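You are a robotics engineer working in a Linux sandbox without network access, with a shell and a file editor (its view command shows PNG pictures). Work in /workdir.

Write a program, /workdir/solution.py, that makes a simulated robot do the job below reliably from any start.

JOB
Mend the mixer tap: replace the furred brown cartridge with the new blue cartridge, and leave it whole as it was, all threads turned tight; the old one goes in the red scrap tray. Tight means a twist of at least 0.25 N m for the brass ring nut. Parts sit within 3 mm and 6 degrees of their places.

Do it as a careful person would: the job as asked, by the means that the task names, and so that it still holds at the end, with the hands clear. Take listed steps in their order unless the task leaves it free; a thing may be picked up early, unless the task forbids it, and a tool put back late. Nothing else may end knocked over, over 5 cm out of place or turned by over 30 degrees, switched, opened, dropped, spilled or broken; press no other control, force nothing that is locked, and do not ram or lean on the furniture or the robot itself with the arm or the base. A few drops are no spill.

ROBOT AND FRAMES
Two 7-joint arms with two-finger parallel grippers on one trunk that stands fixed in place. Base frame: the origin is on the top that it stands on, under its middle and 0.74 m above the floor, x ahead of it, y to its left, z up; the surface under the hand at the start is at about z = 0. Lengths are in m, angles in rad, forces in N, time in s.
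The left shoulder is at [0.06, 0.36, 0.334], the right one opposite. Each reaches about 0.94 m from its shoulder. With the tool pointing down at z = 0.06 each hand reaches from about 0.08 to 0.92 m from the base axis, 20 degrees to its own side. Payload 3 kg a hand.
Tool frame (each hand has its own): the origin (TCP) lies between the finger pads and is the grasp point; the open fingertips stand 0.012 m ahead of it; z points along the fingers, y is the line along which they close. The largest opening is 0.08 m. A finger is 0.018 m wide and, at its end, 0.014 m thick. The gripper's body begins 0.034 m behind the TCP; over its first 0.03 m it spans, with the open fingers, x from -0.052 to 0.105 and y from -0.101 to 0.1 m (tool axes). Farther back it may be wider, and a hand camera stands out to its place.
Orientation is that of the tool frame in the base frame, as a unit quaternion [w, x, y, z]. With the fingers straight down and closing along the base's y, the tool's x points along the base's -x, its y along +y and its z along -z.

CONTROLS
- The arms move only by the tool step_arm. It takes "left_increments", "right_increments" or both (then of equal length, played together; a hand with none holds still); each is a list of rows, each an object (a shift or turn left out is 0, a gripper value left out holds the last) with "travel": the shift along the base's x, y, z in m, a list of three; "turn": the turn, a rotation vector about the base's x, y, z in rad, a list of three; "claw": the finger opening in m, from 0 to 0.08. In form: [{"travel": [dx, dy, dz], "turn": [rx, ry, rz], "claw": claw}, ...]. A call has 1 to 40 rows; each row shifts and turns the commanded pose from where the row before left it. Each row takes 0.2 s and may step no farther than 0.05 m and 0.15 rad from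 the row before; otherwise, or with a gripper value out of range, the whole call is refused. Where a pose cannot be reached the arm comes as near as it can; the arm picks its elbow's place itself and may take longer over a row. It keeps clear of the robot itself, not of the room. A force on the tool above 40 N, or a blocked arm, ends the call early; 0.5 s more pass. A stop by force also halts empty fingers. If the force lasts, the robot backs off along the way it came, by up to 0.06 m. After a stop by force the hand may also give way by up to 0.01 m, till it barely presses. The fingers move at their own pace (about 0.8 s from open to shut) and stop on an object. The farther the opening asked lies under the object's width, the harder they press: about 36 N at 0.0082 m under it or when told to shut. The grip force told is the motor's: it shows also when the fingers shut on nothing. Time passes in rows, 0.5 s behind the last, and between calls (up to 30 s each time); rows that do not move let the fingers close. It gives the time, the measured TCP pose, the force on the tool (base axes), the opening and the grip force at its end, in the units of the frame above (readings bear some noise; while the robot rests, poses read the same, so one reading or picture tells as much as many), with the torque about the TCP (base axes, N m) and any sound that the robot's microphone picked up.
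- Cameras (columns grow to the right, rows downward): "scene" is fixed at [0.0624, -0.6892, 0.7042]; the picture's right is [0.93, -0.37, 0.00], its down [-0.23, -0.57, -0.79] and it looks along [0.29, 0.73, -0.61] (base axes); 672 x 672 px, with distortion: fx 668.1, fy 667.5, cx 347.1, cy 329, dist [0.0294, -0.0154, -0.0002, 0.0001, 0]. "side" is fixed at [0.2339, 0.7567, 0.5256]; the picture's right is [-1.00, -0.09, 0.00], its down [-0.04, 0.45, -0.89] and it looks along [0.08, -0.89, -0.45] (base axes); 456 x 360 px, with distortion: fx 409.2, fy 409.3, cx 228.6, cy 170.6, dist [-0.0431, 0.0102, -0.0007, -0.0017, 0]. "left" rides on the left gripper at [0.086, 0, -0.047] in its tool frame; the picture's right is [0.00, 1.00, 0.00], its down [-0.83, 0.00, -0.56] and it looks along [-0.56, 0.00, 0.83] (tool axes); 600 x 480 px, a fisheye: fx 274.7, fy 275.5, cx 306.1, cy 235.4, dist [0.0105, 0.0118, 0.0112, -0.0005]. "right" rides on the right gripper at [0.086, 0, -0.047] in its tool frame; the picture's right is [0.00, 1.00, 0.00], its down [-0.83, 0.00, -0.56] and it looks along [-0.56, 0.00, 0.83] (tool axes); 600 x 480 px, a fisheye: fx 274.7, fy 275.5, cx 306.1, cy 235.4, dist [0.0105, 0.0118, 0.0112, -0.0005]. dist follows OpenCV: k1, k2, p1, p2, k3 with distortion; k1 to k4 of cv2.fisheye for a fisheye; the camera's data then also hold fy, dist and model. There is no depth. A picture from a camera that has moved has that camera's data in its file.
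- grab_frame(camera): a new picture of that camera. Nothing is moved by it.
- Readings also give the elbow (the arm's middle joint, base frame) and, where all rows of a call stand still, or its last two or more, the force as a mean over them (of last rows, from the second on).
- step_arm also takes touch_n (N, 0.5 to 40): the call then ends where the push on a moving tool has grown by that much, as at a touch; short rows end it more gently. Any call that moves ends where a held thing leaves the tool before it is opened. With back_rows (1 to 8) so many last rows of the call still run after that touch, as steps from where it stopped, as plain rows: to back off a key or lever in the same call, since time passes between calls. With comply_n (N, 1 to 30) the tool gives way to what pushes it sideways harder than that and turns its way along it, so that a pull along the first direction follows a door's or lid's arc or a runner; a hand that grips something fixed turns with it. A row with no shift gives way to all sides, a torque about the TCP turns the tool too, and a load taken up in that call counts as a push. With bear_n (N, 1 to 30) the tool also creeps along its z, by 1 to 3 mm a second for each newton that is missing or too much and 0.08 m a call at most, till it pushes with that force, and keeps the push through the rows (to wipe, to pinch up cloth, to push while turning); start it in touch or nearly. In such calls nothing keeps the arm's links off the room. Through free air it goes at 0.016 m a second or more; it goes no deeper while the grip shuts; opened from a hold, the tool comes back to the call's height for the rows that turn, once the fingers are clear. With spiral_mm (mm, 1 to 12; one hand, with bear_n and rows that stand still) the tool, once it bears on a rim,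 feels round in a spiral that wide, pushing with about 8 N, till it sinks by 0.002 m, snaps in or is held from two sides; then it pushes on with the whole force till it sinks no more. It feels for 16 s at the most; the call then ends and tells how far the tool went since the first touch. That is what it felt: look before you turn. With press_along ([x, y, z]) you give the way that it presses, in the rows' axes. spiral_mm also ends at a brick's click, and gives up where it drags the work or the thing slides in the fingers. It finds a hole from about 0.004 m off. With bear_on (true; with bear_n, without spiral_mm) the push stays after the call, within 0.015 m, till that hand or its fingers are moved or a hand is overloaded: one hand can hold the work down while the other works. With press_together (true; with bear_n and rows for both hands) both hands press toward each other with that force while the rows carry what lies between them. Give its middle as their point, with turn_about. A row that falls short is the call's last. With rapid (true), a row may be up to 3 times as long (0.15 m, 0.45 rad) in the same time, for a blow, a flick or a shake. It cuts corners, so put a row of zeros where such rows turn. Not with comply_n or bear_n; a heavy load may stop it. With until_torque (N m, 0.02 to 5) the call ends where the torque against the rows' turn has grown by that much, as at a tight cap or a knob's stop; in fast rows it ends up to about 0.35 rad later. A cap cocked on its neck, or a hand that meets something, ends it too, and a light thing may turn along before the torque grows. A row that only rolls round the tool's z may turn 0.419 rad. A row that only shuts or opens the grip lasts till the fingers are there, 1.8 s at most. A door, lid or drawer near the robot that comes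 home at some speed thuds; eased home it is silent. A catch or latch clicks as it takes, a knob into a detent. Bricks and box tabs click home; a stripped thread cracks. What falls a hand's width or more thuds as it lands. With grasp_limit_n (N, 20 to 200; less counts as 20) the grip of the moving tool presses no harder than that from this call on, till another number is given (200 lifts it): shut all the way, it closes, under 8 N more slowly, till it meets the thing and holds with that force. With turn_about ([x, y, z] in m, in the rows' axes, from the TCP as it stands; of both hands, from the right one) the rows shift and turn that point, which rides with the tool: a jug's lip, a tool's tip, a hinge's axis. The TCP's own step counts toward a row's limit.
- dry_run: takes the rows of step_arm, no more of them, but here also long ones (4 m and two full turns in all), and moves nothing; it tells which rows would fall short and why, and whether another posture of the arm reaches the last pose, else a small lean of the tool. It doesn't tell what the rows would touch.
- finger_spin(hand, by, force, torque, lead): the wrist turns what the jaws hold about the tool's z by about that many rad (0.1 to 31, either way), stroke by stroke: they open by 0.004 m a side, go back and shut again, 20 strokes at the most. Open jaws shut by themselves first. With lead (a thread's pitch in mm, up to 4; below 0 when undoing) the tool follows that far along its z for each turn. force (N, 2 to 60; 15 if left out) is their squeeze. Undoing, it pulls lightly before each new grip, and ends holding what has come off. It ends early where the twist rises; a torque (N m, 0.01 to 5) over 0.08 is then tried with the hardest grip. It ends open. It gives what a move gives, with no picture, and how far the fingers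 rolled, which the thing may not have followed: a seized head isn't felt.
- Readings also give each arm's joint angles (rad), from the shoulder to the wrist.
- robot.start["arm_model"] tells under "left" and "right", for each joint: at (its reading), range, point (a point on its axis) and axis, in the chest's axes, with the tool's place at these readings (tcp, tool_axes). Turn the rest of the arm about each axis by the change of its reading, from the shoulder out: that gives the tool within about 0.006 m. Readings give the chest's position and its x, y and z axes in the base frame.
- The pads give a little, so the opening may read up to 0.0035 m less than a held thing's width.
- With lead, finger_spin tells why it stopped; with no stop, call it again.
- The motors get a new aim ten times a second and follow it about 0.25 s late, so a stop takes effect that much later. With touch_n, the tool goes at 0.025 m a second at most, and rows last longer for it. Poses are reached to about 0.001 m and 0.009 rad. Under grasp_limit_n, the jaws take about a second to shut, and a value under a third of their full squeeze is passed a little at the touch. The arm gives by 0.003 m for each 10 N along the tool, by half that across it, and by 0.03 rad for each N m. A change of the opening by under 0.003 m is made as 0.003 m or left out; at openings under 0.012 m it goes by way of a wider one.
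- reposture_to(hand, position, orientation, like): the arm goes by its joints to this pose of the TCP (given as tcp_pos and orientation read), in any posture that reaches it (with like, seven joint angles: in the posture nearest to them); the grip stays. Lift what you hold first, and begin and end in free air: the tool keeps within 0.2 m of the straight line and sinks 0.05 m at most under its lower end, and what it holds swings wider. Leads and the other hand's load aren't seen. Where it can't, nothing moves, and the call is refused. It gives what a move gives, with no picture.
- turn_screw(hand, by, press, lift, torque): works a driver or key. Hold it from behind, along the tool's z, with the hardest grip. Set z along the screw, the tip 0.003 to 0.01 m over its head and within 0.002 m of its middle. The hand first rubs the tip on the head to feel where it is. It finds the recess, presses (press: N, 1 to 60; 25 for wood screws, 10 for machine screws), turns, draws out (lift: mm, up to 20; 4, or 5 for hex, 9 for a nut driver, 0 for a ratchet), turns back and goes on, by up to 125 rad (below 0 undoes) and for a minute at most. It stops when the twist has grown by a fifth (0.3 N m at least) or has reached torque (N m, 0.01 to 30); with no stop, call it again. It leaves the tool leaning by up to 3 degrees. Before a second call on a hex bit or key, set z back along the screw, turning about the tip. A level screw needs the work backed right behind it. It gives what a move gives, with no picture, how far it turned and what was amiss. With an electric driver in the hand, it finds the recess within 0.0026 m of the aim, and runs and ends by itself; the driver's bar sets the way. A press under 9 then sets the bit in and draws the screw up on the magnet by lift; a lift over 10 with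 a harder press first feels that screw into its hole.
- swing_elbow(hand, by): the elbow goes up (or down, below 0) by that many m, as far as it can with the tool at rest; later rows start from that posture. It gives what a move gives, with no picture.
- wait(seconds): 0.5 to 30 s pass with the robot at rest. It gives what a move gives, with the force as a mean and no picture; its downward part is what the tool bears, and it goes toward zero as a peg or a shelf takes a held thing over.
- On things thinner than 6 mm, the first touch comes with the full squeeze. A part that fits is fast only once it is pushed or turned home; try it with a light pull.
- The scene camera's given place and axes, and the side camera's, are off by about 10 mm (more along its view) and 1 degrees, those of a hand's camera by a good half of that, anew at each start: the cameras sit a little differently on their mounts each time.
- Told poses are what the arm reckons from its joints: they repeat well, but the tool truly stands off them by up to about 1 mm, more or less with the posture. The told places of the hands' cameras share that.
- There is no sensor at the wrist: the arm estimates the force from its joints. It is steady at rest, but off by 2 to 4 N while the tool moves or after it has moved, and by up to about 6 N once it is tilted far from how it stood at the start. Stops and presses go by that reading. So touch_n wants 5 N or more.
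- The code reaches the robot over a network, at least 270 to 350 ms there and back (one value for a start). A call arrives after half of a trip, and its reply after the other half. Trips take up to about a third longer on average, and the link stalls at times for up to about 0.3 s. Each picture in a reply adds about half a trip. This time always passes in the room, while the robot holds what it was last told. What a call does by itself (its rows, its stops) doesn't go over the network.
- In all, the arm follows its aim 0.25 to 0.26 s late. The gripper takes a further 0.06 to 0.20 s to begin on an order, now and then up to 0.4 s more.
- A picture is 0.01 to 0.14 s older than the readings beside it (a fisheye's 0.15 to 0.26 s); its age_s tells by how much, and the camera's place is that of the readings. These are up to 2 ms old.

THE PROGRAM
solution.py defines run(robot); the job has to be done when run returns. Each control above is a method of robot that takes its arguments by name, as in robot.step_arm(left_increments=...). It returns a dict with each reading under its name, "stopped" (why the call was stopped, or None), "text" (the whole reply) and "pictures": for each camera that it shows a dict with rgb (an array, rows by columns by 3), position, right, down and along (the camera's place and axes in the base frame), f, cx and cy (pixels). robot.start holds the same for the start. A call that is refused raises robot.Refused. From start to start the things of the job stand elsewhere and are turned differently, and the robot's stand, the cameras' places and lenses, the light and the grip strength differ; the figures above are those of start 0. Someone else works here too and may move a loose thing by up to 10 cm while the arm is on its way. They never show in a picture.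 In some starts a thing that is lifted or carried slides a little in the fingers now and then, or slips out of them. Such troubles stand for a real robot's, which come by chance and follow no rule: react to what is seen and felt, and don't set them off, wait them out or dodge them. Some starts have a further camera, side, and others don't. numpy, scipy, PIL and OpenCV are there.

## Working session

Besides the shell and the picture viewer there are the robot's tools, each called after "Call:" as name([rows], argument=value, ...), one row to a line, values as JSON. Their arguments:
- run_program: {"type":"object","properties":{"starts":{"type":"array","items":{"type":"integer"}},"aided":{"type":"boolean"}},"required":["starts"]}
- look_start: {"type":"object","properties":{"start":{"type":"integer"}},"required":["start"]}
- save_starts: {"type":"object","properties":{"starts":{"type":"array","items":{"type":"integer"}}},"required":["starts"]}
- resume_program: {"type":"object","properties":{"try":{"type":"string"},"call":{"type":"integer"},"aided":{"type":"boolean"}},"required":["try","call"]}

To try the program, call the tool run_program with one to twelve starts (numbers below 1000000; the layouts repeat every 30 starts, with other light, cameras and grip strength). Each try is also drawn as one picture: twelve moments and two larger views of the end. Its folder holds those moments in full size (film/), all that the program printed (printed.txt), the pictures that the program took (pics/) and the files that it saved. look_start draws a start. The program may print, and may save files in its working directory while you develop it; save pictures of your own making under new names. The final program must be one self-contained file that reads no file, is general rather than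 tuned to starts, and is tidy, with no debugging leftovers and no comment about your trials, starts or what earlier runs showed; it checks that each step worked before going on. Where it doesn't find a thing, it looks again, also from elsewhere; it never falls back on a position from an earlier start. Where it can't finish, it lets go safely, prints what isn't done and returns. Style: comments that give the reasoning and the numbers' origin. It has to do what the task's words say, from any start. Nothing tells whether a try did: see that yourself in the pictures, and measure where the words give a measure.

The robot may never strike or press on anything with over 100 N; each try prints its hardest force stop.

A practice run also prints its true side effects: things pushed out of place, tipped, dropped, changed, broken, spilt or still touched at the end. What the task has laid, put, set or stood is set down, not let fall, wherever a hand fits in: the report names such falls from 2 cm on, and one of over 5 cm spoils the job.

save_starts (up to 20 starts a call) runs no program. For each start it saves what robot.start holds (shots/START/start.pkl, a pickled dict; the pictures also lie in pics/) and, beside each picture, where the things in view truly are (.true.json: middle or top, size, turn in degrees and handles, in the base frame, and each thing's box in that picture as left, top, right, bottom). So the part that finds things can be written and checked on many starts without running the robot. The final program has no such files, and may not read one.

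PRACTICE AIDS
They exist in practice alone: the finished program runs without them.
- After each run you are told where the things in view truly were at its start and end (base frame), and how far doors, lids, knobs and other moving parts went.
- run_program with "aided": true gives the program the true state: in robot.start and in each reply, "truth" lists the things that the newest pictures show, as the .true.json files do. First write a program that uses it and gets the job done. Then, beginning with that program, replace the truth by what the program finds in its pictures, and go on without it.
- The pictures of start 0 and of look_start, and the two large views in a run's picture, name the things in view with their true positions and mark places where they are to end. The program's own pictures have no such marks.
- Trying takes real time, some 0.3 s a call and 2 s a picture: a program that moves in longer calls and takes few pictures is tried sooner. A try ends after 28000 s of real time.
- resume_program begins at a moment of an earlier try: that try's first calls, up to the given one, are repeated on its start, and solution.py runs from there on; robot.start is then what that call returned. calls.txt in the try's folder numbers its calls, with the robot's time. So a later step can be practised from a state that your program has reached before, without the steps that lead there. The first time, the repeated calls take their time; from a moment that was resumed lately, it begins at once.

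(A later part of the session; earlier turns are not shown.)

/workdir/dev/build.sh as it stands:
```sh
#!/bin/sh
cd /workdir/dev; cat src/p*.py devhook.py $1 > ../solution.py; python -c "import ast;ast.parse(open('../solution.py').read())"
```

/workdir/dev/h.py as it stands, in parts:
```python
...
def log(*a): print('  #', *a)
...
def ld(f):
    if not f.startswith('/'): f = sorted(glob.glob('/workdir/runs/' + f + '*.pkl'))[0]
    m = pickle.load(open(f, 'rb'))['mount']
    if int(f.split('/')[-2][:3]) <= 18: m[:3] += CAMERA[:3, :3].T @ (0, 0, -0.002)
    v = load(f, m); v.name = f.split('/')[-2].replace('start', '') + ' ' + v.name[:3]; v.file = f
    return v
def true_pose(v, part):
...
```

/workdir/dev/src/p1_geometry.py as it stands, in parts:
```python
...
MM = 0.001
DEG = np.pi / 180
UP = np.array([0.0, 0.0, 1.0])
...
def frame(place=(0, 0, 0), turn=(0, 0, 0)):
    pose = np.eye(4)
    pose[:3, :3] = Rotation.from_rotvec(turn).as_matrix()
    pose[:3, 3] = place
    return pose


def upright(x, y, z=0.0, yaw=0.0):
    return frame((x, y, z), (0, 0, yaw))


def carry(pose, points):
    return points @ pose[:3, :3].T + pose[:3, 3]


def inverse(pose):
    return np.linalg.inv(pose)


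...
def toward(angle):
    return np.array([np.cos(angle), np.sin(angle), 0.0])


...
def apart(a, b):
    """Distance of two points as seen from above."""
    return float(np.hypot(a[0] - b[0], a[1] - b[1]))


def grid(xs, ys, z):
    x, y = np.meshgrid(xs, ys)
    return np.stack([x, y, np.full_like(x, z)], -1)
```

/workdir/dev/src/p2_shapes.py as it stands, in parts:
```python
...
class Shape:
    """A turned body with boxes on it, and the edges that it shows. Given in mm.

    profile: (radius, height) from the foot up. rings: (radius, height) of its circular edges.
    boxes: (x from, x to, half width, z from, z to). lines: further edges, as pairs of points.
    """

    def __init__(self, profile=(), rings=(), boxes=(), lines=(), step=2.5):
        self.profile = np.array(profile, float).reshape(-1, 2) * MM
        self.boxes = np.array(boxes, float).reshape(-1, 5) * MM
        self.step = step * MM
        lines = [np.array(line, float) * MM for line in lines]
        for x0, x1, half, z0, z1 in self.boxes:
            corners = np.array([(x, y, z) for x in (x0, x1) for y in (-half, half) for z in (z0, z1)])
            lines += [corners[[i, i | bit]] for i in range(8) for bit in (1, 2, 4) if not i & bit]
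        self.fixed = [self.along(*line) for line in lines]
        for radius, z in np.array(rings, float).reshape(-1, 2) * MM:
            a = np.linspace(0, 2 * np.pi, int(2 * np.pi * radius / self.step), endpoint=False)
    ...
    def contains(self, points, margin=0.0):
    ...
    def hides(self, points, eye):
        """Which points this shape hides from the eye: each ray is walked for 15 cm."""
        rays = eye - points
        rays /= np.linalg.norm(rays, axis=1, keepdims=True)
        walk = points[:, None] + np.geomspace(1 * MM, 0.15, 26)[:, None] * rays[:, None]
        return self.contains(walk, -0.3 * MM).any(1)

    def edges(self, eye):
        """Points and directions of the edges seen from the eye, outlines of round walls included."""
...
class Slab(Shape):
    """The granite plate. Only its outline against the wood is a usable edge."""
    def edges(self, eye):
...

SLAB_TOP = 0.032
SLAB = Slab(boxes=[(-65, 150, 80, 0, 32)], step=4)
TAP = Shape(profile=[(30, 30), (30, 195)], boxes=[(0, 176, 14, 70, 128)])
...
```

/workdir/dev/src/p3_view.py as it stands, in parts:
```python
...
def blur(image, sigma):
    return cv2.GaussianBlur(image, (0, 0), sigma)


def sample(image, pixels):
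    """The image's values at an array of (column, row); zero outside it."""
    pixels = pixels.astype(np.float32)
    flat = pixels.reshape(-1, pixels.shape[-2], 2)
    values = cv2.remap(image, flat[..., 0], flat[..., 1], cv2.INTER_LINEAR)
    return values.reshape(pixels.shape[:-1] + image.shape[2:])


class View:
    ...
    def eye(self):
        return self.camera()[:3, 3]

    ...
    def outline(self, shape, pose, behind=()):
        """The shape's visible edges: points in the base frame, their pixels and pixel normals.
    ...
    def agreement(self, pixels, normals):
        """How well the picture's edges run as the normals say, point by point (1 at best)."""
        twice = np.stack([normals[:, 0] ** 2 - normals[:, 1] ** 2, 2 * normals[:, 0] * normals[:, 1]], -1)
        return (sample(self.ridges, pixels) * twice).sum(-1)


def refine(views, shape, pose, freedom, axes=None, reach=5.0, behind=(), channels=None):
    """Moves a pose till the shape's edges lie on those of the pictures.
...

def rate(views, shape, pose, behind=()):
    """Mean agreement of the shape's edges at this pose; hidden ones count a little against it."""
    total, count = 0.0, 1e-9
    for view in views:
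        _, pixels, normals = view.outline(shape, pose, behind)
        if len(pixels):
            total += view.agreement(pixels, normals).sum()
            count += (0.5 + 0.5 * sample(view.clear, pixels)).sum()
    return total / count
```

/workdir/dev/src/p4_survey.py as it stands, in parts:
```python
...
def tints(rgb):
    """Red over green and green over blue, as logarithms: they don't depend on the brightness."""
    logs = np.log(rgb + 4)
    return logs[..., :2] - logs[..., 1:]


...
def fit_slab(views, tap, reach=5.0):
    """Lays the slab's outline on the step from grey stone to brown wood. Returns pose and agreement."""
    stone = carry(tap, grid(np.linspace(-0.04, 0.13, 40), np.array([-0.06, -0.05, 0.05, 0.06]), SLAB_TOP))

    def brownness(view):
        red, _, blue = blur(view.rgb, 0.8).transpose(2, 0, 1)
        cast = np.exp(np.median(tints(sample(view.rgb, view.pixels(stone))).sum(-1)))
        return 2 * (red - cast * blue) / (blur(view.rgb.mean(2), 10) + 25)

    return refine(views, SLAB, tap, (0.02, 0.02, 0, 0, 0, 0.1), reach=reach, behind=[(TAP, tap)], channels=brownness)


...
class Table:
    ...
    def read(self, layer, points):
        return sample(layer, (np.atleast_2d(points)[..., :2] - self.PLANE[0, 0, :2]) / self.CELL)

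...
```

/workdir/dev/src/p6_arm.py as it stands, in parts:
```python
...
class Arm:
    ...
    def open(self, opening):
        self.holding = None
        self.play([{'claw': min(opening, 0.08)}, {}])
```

```bash
cd /workdir/dev; python - <<'E'
s=open('src/p2_shapes.py').read()
s=s.replace('''    profile: (radius, height) from the foot up. rings: (radius, height) of its circular edges.
    boxes: (x from, x to, half width, z from, z to). lines: further edges, as pairs of points.
    """

    def __init__(self, profile=(), rings=(), boxes=(), lines=(), step=2.5):
        self.profile = np.array(profile, float).reshape(-1, 2) * MM
''','''    profile: (radius, height) from the foot up; bore: the same for the hollow inside it.
    rings: (radius, height) of its circular edges. boxes: (x from, x to, half width, z from, z to).
    lines: further edges, as pairs of points. step: the spacing of the points on the edges.
    """

    def __init__(self, profile=(), bore=(), rings=(), boxes=(), lines=(), step=2.5):
        self.profile = np.array(profile, float).reshape(-1, 2) * MM
        self.bore = np.array(bore, float).reshape(-1, 2) * MM
''')
s=s.replace('''        return self.contains(walk, -0.3 * MM).any(1)
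''','''        solid = self.contains(walk, -0.3 * MM)
        if len(self.bore):
            radii, heights = self.bore.T
            solid &= np.hypot(walk[..., 0], walk[..., 1]) > np.interp(walk[..., 2], heights, radii + 0.3 * MM)
        return solid.any(1)
''')
s=s[:s.index('SLAB_TOP = ')]+'''def circle(x, y, z, radius):
    corners = [(x, y, z) + radius * toward(angle) for angle in np.linspace(0, 2 * np.pi, 7)]
    return list(zip(corners, corners[1:]))


class Part:
    """A loose part; heights are in mm, on its axis.

    width: across the fingers. grips: the TCP's height when it is taken standing and lying.
    seat: its foot's height above the table when fitted. mouth: that where it begins to engage.
    rests: its poses on a level top, as (turn in degrees, height of its origin); upright first.
    key: the way its x points when fitted, from the spout's; None if it is round.
    """

    def __init__(self, name, shape, width, grips, seat, mouth, rests, key=None):
        self.name, self.shape, self.key = name, shape, key
        self.width, self.grip, self.low_grip, self.seat, self.mouth = np.array([width, *grips, seat, mouth]) * MM
        self.rests = [frame(height * MM * UP, np.array(turn) * DEG) for turn, height in rests]
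        self.opening = min(self.width + 0.022, 0.08)
        self.points = np.vstack(shape.fixed)[:, :3]
        self.middle = (self.points.min(0) + self.points.max(0)) / 2


# All sizes were measured on this make of tap, by fitting these shapes to close views of it.
SLAB_TOP = 0.032
SLAB = Slab(boxes=[(-65, 150, 80, 0, 32)], step=4)
BODY = Shape(profile=[(27, 32), (27, 120), (22.5, 120.1), (22.5, 138)], boxes=[(0, 176, 14, 70, 128)])
WHOLE_TAP = Shape(profile=[(30, 32), (30, 195)], boxes=[(0, 176, 14, 70, 128)])

# The lever's arm has rounded edges, which show as double lines, and a red and a blue dot.
LEVER = Part('lever', Shape(profile=[(15.8, 0), (15.8, 22), (13.5, 24)], bore=[(5, 14), (-1, 14.1)],
                            rings=[(15.8, 0), (15.8, 22), (13.5, 24)], boxes=[(14, 92, 7.5, 16, 20.5)],
                            lines=[[(15, y, 22), (90, y, 22)] for y in (-5.6, 5.6)] + [[(90, -5.6, 22), (90, 5.6, 22)]]
                            + circle(26, 3, 22.4, 2.2) + circle(26, -3, 22.4, 2.2)),
             width=32, grips=(17, 1), seat=168, mouth=182, key=0.0,
             rests=[((0, 11, 0), 3), ((90, 4.2, -4.2), 16), ((-90, 4.2, 4.2), 16), ((180, 0, -2.4), 24)])
DOME = Part('dome', Shape(profile=[(28, 0), (27.8, 37.5), (19.5, 46)], bore=[(26, 37), (12.7, 44)],
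                          rings=[(28, 0), (26, 0), (27.5, 37.5), (19.5, 46), (12.7, 46)]),
            width=56, grips=(32, 24), seat=120, mouth=156, rests=[((0, 0, 0), 0), ((0, 90, 0), 28), ((0, 180, 0), 46)])
NUT = Part('ring nut', Shape(profile=[(25.1, 0), (25.1, 27), (24.2, 28)], bore=[(22, 24), (12.1, 24.1)],
                             rings=[(25.1, 0), (22, 0), (25.1, 27), (24.2, 28), (12.1, 28)]),
           width=50, grips=(23, 16), seat=128, mouth=152, rests=[((0, 0, 0), 0), ((0, 90, 0), 25), ((0, 180, 0), 28)])
# Body with a white band, collar, square stem, and the lug that has to enter the tap's slot.
CARTRIDGE = Shape(profile=[(17.3, 1.5), (17.3, 39.3), (11.4, 40), (11.4, 50)],
                  rings=[(17.3, 1.5), (17.5, 7.2), (17.5, 10.8), (17.3, 39.3), (11.4, 40), (10.4, 50)],
                  boxes=[(-4.7, 4.7, 4.7, 50, 69.5), (16.5, 20.5, 2.6, 8.7, 22.2)])
OLD, NEW = (Part(name, CARTRIDGE, width=34, grips=(42, 32), seat=112, mouth=138, key=-90 * DEG,
                 rests=[((0, 0, 0), 0), ((0, -90, 0), 17)]) for name in ('old cartridge', 'new cartridge'))

'''
open('src/p2_shapes.py','w').write(s)
for f in ('src/p4_survey.py',):
    s=open(f).read().replace('behind=[(TAP, tap)]','behind=[(WHOLE_TAP, tap)]'); open(f,'w').write(s)
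s=open('src/p3_view.py').read()
s=s[:s.index('def rate(')]+'''def rate(views, shape, pose, behind=()):
    """Mean agreement of the shape's edges at this pose; hidden ones count as half a miss."""
    total, count = 0.0, 1e-9
    for view in views:
        _, pixels, normals = view.outline(shape, pose, behind)
        if len(pixels):
            total += view.agreement(pixels, normals).sum()
            count += 0.5 * sample(view.clear, pixels).sum()
        count += 0.5 * len(view.outline(shape, pose)[0])
    return total / count


def scan(view, shape, pose, shifts, behind=()):
    """The agreement with the picture for the pose moved by each of these small shifts."""
    points, pixels, normals = view.outline(shape, pose, behind)
    if len(points) < 30:
        return np.zeros(len(shifts))
    slopes = np.stack([view.pixels(points + MM * axis) - pixels for axis in np.eye(3)]) / MM
    moved = pixels + (shifts @ slopes.reshape(3, -1)).reshape(len(shifts), -1, 2)
    return view.agreement(moved, normals).sum(1) / (len(points) + 30)


'''
open('src/p3_view.py','w').write(s)
E
cat > src/p5_find.py <<'E'
# --------------------------------------------------------------------------------------------
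# Finding the parts
# --------------------------------------------------------------------------------------------

TILE = 0.06  # over this distance a part's outline only shifts in the picture


def best_guesses(view, part, trials, behind, count):
    """The best few of the trials, each a pose and the shifts to try on it."""
    found = []
    for pose, shifts in trials:
        scores = scan(view, part.shape, pose, shifts, behind)
        found.append((scores.max(), frame(shifts[scores.argmax()]) @ pose))
    return [pose for _, pose in sorted(found, key=lambda guess: -guess[0])[:count]]


def resting_trials(part, rest, around, reach, tap, allowed):
    """Every way to lie in this rest, on the table or the slab, where allowed(points) holds."""
    steps = np.arange(-TILE / 2, TILE / 2, 2 * MM)
    shifts = grid(steps, steps, 0).reshape(-1, 3)
    tiles = np.arange(-round(reach / TILE), round(reach / TILE) + 1) * TILE
    standing_round = abs(rest[2, 2]) > 0.99 and part is not LEVER
    yaws = [0.0] if standing_round else np.arange(0, 360, 5 if part is LEVER else 10) * DEG
    for tile in grid(around[0] + tiles, around[1] + tiles, 0).reshape(-1, 3):
        on_slab = SLAB.contains(carry(inverse(tap), tile + shifts + 0.01 * UP))
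        free = allowed(tile + shifts)
        for height, where in ((0.0, free & ~on_slab), (SLAB_TOP, free & on_slab)):
            for yaw in yaws if where.any() else ():
                pose = upright(0, 0, height, yaw) @ rest
                yield frame(tile - carry(pose, part.middle) * (1, 1, 0)) @ pose, shifts[where]


def blueness(view, points, grey):
    """Blue over red as a logarithm, against the grey stone's: about 1 on the new cartridge."""
    pixels = view.pixels(points)
    return (grey.sum() - sample(tints(blur(view.rgb, 0.7)).sum(2), pixels)) * sample(view.clear, pixels)


def blue_spots(view, grey):
    """Middles of the deep blue patches, largest first, if they were at the cartridge's height."""
    plane = grid(np.arange(0.05, 0.8, 2 * MM), np.arange(-0.7, 0.6, 2 * MM), 0.03)
    blue = (blueness(view, plane, grey) > 0.6).astype(np.uint8)
    _, _, stats, middles = cv2.connectedComponentsWithStats(cv2.dilate(blue, np.ones((5, 5))))
    areas = stats[:, cv2.CC_STAT_AREA] * (2 * MM) ** 2
    return [plane[0, 0] + 2 * MM * np.array([*middles[i], 0]) for i in np.argsort(-areas) if 7e-4 < areas[i] < 6e-3]


E
cat > /tmp/s1.py <<'E'
import sys,time; sys.path.insert(0,'/workdir/dev')
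from h import *
from multiprocessing import Pool
def tap_of(run):
    l=[x for x in open(run+'/log.txt') if x.startswith('# tap')][-1]
    import re; n=re.findall(r'-?\d+\.\d*',l); return upright(float(n[0]),float(n[1]),0,float(n[2])*DEG)
def job(a):
    run,pi=a; part=(LEVER,DOME,NUT,NEW)[pi]
    fs=glob.glob(run+'/*fetch-look_from_'+part.name.replace(' ','')+'.pkl')
    if not fs: return ''
    v=ld(fs[0]); t=true_pose(v,part); tap=tap_of(run); behind=[(BODY,tap),(SLAB,tap)]
    out=f'{v.name} {part.name[:5]}'
    for k,rest in enumerate(part.rests):
        t0=time.time()
        g=best_guesses(v,part,resting_trials(part,rest,t[:3,3]+(.021,-.013,0),0.12,tap,lambda p:np.ones(len(p),bool)),behind,40)
        R=[refine([v],part.shape,p,(.003,.003,.002,0,0,.05),reach=3,behind=behind) for p in g[:5]]
        far=[p for p in g if apart(carry(p,part.middle),carry(t,part.middle))>.06][:3]
        F=[refine([v],part.shape,p,(.003,.003,.002,0,0,.05),reach=3,behind=behind)[1] for p in far]
        p,s=max(R,key=lambda r:r[1])
        out+=f' | r{k} {s:.2f} d={np.linalg.norm((p-t)[:3,3])*1000:.0f} far {max(F,default=0):.2f} {time.time()-t0:.0f}s'
    return out
runs=sorted(glob.glob('/workdir/runs/018_*'))
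with Pool(os.cpu_count()) as P:
    for o in P.map(job,[(r,p) for p in range(4) for r in runs],1):
        if o: print(o)
E
nproc; export OMP_NUM_THREADS=1 OPENBLAS_NUM_THREADS=1; time python /tmp/s1.py
```

```text
2
018_0 036 lever | r0 0.49 d=2 far 0.20 20s | r1 0.26 d=76 far 0.26 18s | r2 0.29 d=13 far 0.28 17s | r3 0.50 d=16 far 0.20 12s
018_1 036 lever | r0 0.40 d=4 far 0.19 19s | r1 0.29 d=142 far 0.24 17s | r2 0.24 d=111 far 0.24 17s | r3 0.39 d=20 far 0.23 12s
018_10 036 lever | r0 0.49 d=2 far 0.18 19s | r1 0.28 d=15 far 0.22 17s | r2 0.31 d=108 far 0.24 18s | r3 0.48 d=18 far 0.22 13s
018_11 036 lever | r0 0.48 d=5 far 0.06 18s | r1 0.31 d=97 far 0.15 16s | r2 0.27 d=32 far 0.08 17s | r3 0.47 d=16 far 0.17 12s
018_4 036 lever | r0 0.46 d=3 far 0.16 20s | r1 0.26 d=76 far 0.21 18s | r2 0.32 d=16 far 0.16 13s | r3 0.46 d=15 far 0.19 7s
018_6 036 lever | r0 0.49 d=4 far 0.22 20s | r1 0.28 d=177 far 0.28 18s | r2 0.32 d=142 far 0.32 11s | r3 0.50 d=16 far 0.29 7s
018_7 036 lever | r0 0.46 d=1 far 0.17 10s | r1 0.35 d=109 far 0.20 9s | r2 0.34 d=11 far 0.24 10s | r3 0.50 d=18 far 0.23 7s
018_9 036 lever | r0 0.48 d=2 far 0.19 10s | r1 0.28 d=111 far 0.24 9s | r2 0.33 d=16 far 0.23 10s | r3 0.49 d=16 far 0.26 8s
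018_0 030 dome | r0 0.45 d=1 far 0.14 0s | r1 0.26 d=118 far 0.25 5s | r2 0.39 d=41 far 0.19 0s
018_1 030 dome | r0 0.42 d=1 far 0.15 0s | r1 0.25 d=130 far 0.25 4s | r2 0.41 d=42 far 0.13 0s
018_10 030 dome | r0 0.43 d=0 far 0.15 0s | r1 0.32 d=146 far 0.32 5s | r2 0.35 d=41 far 0.22 0s
018_11 030 dome | r0 0.41 d=1 far 0.16 0s | r1 0.30 d=110 far 0.30 5s | r2 0.31 d=41 far 0.15 0s
018_4 030 dome | r0 0.43 d=1 far 0.18 0s | r1 0.25 d=120 far 0.25 5s | r2 0.39 d=42 far 0.19 0s
018_6 030 dome | r0 0.43 d=0 far 0.15 0s | r1 0.27 d=106 far 0.27 5s | r2 0.40 d=43 far 0.15 0s
018_7 030 dome | r0 0.42 d=1 far 0.14 0s | r1 0.22 d=92 far 0.20 5s | r2 0.39 d=42 far 0.17 0s
018_9 030 dome | r0 0.43 d=0 far 0.15 0s | r1 0.27 d=97 far 0.27 5s | r2 0.37 d=41 far 0.19 0s
018_0 023 ring  | r0 0.48 d=0 far 0.27 0s | r1 0.21 d=116 far 0.21 4s | r2 0.36 d=29 far 0.15 0s
018_1 023 ring  | r0 0.48 d=2 far 0.33 0s | r1 0.31 d=153 far 0.29 4s | r2 0.35 d=30 far 0.28 0s
018_10 023 ring  | r0 0.48 d=2 far 0.23 0s | r1 0.26 d=132 far 0.26 4s | r2 0.37 d=31 far 0.19 0s
018_11 023 ring  | r0 0.50 d=1 far 0.18 0s | r1 0.28 d=172 far 0.11 4s | r2 0.35 d=29 far 0.14 0s
018_2 023 ring  | r0 0.49 d=2 far 0.17 0s | r1 0.29 d=168 far 0.29 4s | r2 0.36 d=30 far 0.14 0s
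018_3 023 ring  | r0 0.51 d=3 far 0.30 0s | r1 0.31 d=122 far 0.31 4s | r2 0.37 d=29 far 0.21 0s
018_4 023 ring  | r0 0.53 d=1 far 0.17 0s | r1 0.27 d=198 far 0.26 4s | r2 0.36 d=29 far 0.14 0s
018_6 023 ring  | r0 0.50 d=2 far 0.28 0s | r1 0.23 d=125 far 0.22 5s | r2 0.36 d=29 far 0.24 0s
018_7 023 ring  | r0 0.49 d=2 far 0.27 0s | r1 0.21 d=41 far 0.20 5s | r2 0.34 d=30 far 0.21 0s
018_8 023 ring  | r0 0.50 d=1 far 0.27 0s | r1 0.24 d=126 far 0.24 4s | r2 0.37 d=30 far 0.23 0s
018_9 023 ring  | r0 0.50 d=0 far 0.24 0s | r1 0.21 d=27 far 0.20 4s | r2 0.36 d=30 far 0.19 0s
018_0 017 new c | r0 0.45 d=5 far 0.15 0s | r1 0.14 d=61 far 0.13 5s
018_1 017 new c | r0 0.43 d=5 far 0.07 0s | r1 0.15 d=27 far 0.16 5s
018_10 017 new c | r0 0.44 d=6 far 0.15 0s | r1 0.17 d=25 far 0.18 5s
018_11 017 new c | r0 0.45 d=5 far 0.13 0s | r1 0.16 d=59 far 0.16 5s
018_2 017 new c | r0 0.44 d=3 far 0.14 0s | r1 0.17 d=136 far 0.17 4s
018_3 017 new c | r0 0.46 d=4 far 0.13 0s | r1 0.14 d=65 far 0.14 5s
018_4 017 new c | r0 0.47 d=3 far 0.10 0s | r1 0.14 d=27 far 0.14 4s
018_6 017 new c | r0 0.47 d=3 far 0.17 0s | r1 0.17 d=59 far 0.14 4s
018_7 017 new c | r0 0.45 d=3 far 0.10 0s | r1 0.18 d=58 far 0.15 4s
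018_8 017 new c | r0 0.46 d=3 far 0.14 0s | r1 0.14 d=27 far 0.11 4s
018_9 017 new c | r0 0.46 d=4 far 0.12 0s | r1 0.18 d=59 far 0.12 4s
real	4m58.476s
user	9m45.245s
sys	0m1.071s
```

```bash
cd /workdir/dev; ls -la . src; cat build.sh; cat src/p1_geometry.py src/p2_shapes.py
```

```text
.:
total 144
drwxr-xr-x 3 agent agent 4096 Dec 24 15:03 .
drwxr-xr-x 7 agent agent 4096 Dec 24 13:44 ..
-rwxr-xr-x 1 agent agent  137 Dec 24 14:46 build.sh
-rw-r--r-- 1 agent agent 3142 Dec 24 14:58 bundle.py
-rw-r--r-- 1 agent agent  906 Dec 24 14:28 d1.py
-rw-r--r-- 1 agent agent 3174 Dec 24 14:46 d2.py
-rw-r--r-- 1 agent agent 4112 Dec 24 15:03 d3.py
-rw-r--r-- 1 agent agent 1118 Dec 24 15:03 dbase.py
-rw-r--r-- 1 agent agent 1541 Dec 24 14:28 devhook.py
-rw-r--r-- 1 agent agent  728 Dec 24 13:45 e1.py
-rw-r--r-- 1 agent agent 1127 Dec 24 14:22 e10.py
-rw-r--r-- 1 agent agent 1234 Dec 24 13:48 e2.py
-rw-r--r-- 1 agent agent  955 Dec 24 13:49 e3.py
-rw-r--r-- 1 agent agent  503 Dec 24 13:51 e4.py
-rw-r--r-- 1 agent agent 1700 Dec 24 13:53 e5.py
-rw-r--r-- 1 agent agent 1581 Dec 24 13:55 e6.py
-rw-r--r-- 1 agent agent 4389 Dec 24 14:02 e7.py
-rw-r--r-- 1 agent agent 3159 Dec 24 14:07 e8.py
-rw-r--r-- 1 agent agent 2315 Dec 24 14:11 e9.py
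-rw-r--r-- 1 agent agent  176 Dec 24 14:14 fix1.npy
-rw-r--r-- 1 agent agent 3134 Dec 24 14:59 h.py
-rw-r--r-- 1 agent agent  865 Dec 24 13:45 mont.py
-rw-r--r-- 1 agent agent  176 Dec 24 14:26 mount1.npy
-rw-r--r-- 1 agent agent 2784 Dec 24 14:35 mounts16.pkl
drwxr-xr-x 2 agent agent 4096 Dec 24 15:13 src
-rw-r--r-- 1 agent agent 1130 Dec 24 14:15 t1.py
-rw-r--r-- 1 agent agent  678 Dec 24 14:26 t2.py
-rw-r--r-- 1 agent agent  359 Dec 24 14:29 t3.py
-rw-r--r-- 1 agent agent 1598 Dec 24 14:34 t4.py
-rw-r--r-- 1 agent agent  800 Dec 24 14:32 t5.py
-rw-r--r-- 1 agent agent  417 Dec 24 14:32 t6.py
-rw-r--r-- 1 agent agent 4818 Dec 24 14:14 v0.py
-rw-r--r-- 1 agent agent 3887 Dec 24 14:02 xlib.py

src:
total 72
drwxr-xr-x 2 agent agent  4096 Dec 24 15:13 .
drwxr-xr-x 3 agent agent  4096 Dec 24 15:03 ..
-rw-r--r-- 1 agent agent  1289 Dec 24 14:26 p1_geometry.py
-rw-r--r-- 1 agent agent  7779 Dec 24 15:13 p2_shapes.py
-rw-r--r-- 1 agent agent  9708 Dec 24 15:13 p3_view.py
-rw-r--r-- 1 agent agent 10073 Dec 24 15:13 p4_survey.py
-rw-r--r-- 1 agent agent  2484 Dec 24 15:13 p5_find.py
-rw-r--r-- 1 agent agent  7939 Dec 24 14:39 p6_arm.py
-rw-r--r-- 1 agent agent 16297 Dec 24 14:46 p7_job.py
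#!/bin/sh
cd /workdir/dev; cat src/p*.py devhook.py $1 > ../solution.py; python -c "import ast;ast.parse(open('../solution.py').read())"
import cv2
import numpy as np
from scipy.optimize import least_squares
from scipy.spatial.transform import Rotation

MM = 0.001
DEG = np.pi / 180
UP = np.array([0.0, 0.0, 1.0])


# --------------------------------------------------------------------------------------------
# Frames. A pose is a 4 x 4 matrix; lengths are in m and angles in rad unless MM or DEG says so.
# --------------------------------------------------------------------------------------------

def frame(place=(0, 0, 0), turn=(0, 0, 0)):
    pose = np.eye(4)
    pose[:3, :3] = Rotation.from_rotvec(turn).as_matrix()
    pose[:3, 3] = place
    return pose


def upright(x, y, z=0.0, yaw=0.0):
    return frame((x, y, z), (0, 0, yaw))


def carry(pose, points):
    return points @ pose[:3, :3].T + pose[:3, 3]


def inverse(pose):
    return np.linalg.inv(pose)


def heading(vector):
    return float(np.arctan2(vector[1], vector[0]))


def toward(angle):
    return np.array([np.cos(angle), np.sin(angle), 0.0])


def wrap(angle):
    return (angle + np.pi) % (2 * np.pi) - np.pi


def apart(a, b):
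    """Distance of two points as seen from above."""
    return float(np.hypot(a[0] - b[0], a[1] - b[1]))


def grid(xs, ys, z):
    x, y = np.meshgrid(xs, ys)
    return np.stack([x, y, np.full_like(x, z)], -1)


# --------------------------------------------------------------------------------------------
# Shapes. Each has its origin at the foot of its axis and x toward its arm, lug or spout.
# --------------------------------------------------------------------------------------------

class Shape:
    """A turned body with boxes on it, and the edges that it shows. Given in mm.

    profile: (radius, height) from the foot up; bore: the same for the hollow inside it.
    rings: (radius, height) of its circular edges. boxes: (x from, x to, half width, z from, z to).
    lines: further edges, as pairs of points. step: the spacing of the points on the edges.
    """

    def __init__(self, profile=(), bore=(), rings=(), boxes=(), lines=(), step=2.5):
        self.profile = np.array(profile, float).reshape(-1, 2) * MM
        self.bore = np.array(bore, float).reshape(-1, 2) * MM
        self.boxes = np.array(boxes, float).reshape(-1, 5) * MM
        self.step = step * MM
        lines = [np.array(line, float) * MM for line in lines]
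        for x0, x1, half, z0, z1 in self.boxes:
            corners = np.array([(x, y, z) for x in (x0, x1) for y in (-half, half) for z in (z0, z1)])
            lines += [corners[[i, i | bit]] for i in range(8) for bit in (1, 2, 4) if not i & bit]
        self.fixed = [self.along(*line) for line in lines]
        for radius, z in np.array(rings, float).reshape(-1, 2) * MM:
            a = np.linspace(0, 2 * np.pi, int(2 * np.pi * radius / self.step), endpoint=False)
            self.fixed.append(np.column_stack([radius * np.cos(a), radius * np.sin(a), z + 0 * a,
                                               -np.sin(a), np.cos(a), 0 * a]))

    def along(self, a, b):
        """Rows of (point, direction) along a straight edge."""
        length = np.linalg.norm(b - a)
        count = max(1, round(length / self.step))
        shares = (np.arange(count)[:, None] + 0.5) / count
        return np.hstack([a + shares * (b - a), np.tile((b - a) / length, (count, 1))])

    def contains(self, points, margin=0.0):
        x, y, z = np.moveaxis(points, -1, 0)
        inside = np.zeros(x.shape, bool)
        if len(self.profile):
            radii, heights = self.profile.T
            inside |= ((z > heights[0] - margin) & (z < heights[-1] + margin)
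                       & (np.hypot(x, y) < np.interp(z, heights, radii) + margin))
        for x0, x1, half, z0, z1 in self.boxes:
            inside |= ((x > x0 - margin) & (x < x1 + margin) & (abs(y) < half + margin)
                       & (z > z0 - margin) & (z < z1 + margin))
        return inside

    def hides(self, points, eye):
        """Which points this shape hides from the eye: each ray is walked for 15 cm."""
        rays = eye - points
        rays /= np.linalg.norm(rays, axis=1, keepdims=True)
        walk = points[:, None] + np.geomspace(1 * MM, 0.15, 26)[:, None] * rays[:, None]
        solid = self.contains(walk, -0.3 * MM)
        if len(self.bore):
            radii, heights = self.bore.T
            solid &= np.hypot(walk[..., 0], walk[..., 1]) > np.interp(walk[..., 2], heights, radii + 0.3 * MM)
        return solid.any(1)

    def edges(self, eye):
        """Points and directions of the edges seen from the eye, outlines of round walls included."""
        rows = list(self.fixed)
        for (r0, z0), (r1, z1) in zip(self.profile, self.profile[1:]):
            graze = (r0 + (r1 - r0) * (eye[2] - z0) / max(z1 - z0, 1e-9)) / np.hypot(*eye[:2])
            if z1 - z0 > 5 * MM and abs(graze) < 1:
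                for side in (-1, 1):
                    out = toward(heading(eye) + side * np.arccos(graze))
                    rows.append(self.along(r0 * out + z0 * UP, r1 * out + z1 * UP))
        rows = np.vstack(rows)
        rows = rows[~self.hides(rows[:, :3], eye)]
        return rows[:, :3], rows[:, 3:]


class Slab(Shape):
    """The granite plate. Only its outline against the wood is a usable edge."""

    def edges(self, eye):
        x0, x1, half, _, top = self.boxes[0]
        corners = np.array([(x0, -half, 0), (x1, -half, 0), (x1, half, 0), (x0, half, 0)])
        rows = []
        for a, b in zip(corners, np.roll(corners, -1, 0)):
            lift = top * UP * (np.cross(b - a, eye - a)[2] > 0)  # from outside, the foot's edge shows
            rows.append(self.along(a + lift, b + lift)[2:-2])
        rows = np.vstack(rows)
        return rows[:, :3], rows[:, 3:]


def circle(x, y, z, radius):
    corners = [(x, y, z) + radius * toward(angle) for angle in np.linspace(0, 2 * np.pi, 7)]
    return list(zip(corners, corners[1:]))


class Part:
    """A loose part; heights are in mm, on its axis.

    width: across the fingers. grips: the TCP's height when it is taken standing and lying.
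    seat: its foot's height above the table when fitted. mouth: that where it begins to engage.
    rests: its poses on a level top, as (turn in degrees, height of its origin); upright first.
    key: the way its x points when fitted, from the spout's; None if it is round.
    """

    def __init__(self, name, shape, width, grips, seat, mouth, rests, key=None):
        self.name, self.shape, self.key = name, shape, key
        self.width, self.grip, self.low_grip, self.seat, self.mouth = np.array([width, *grips, seat, mouth]) * MM
        self.rests = [frame(height * MM * UP, np.array(turn) * DEG) for turn, height in rests]
        self.opening = min(self.width + 0.022, 0.08)
        self.points = np.vstack(shape.fixed)[:, :3]
        self.middle = (self.points.min(0) + self.points.max(0)) / 2


# All sizes were measured on this make of tap, by fitting these shapes to close views of it.
SLAB_TOP = 0.032
SLAB = Slab(boxes=[(-65, 150, 80, 0, 32)], step=4)
BODY = Shape(profile=[(27, 32), (27, 120), (22.5, 120.1), (22.5, 138)], boxes=[(0, 176, 14, 70, 128)])
WHOLE_TAP = Shape(profile=[(30, 32), (30, 195)], boxes=[(0, 176, 14, 70, 128)])

# The lever's arm has rounded edges, which show as double lines, and a red and a blue dot.
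LEVER = Part('lever', Shape(profile=[(15.8, 0), (15.8, 22), (13.5, 24)], bore=[(5, 14), (-1, 14.1)],
                            rings=[(15.8, 0), (15.8, 22), (13.5, 24)], boxes=[(14, 92, 7.5, 16, 20.5)],
                            lines=[[(15, y, 22), (90, y, 22)] for y in (-5.6, 5.6)] + [[(90, -5.6, 22), (90, 5.6, 22)]]
                            + circle(26, 3, 22.4, 2.2) + circle(26, -3, 22.4, 2.2)),
             width=32, grips=(17, 1), seat=168, mouth=182, key=0.0,
             rests=[((0, 11, 0), 3), ((90, 4.2, -4.2), 16), ((-90, 4.2, 4.2), 16), ((180, 0, -2.4), 24)])
DOME = Part('dome', Shape(profile=[(28, 0), (27.8, 37.5), (19.5, 46)], bore=[(26, 37), (12.7, 44)],
                          rings=[(28, 0), (26, 0), (27.5, 37.5), (19.5, 46), (12.7, 46)]),
            width=56, grips=(32, 24), seat=120, mouth=156, rests=[((0, 0, 0), 0), ((0, 90, 0), 28), ((0, 180, 0), 46)])
NUT = Part('ring nut', Shape(profile=[(25.1, 0), (25.1, 27), (24.2, 28)], bore=[(22, 24), (12.1, 24.1)],
                             rings=[(25.1, 0), (22, 0), (25.1, 27), (24.2, 28), (12.1, 28)]),
           width=50, grips=(23, 16), seat=128, mouth=152, rests=[((0, 0, 0), 0), ((0, 90, 0), 25), ((0, 180, 0), 28)])
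# Body with a white band, collar, square stem, and the lug that has to enter the tap's slot.
CARTRIDGE = Shape(profile=[(17.3, 1.5), (17.3, 39.3), (11.4, 40), (11.4, 50)],
                  rings=[(17.3, 1.5), (17.5, 7.2), (17.5, 10.8), (17.3, 39.3), (11.4, 40), (10.4, 50)],
                  boxes=[(-4.7, 4.7, 4.7, 50, 69.5), (16.5, 20.5, 2.6, 8.7, 22.2)])
OLD, NEW = (Part(name, CARTRIDGE, width=34, grips=(42, 32), seat=112, mouth=138, key=-90 * DEG,
                 rests=[((0, 0, 0), 0), ((0, -90, 0), 17)]) for name in ('old cartridge', 'new cartridge'))
```

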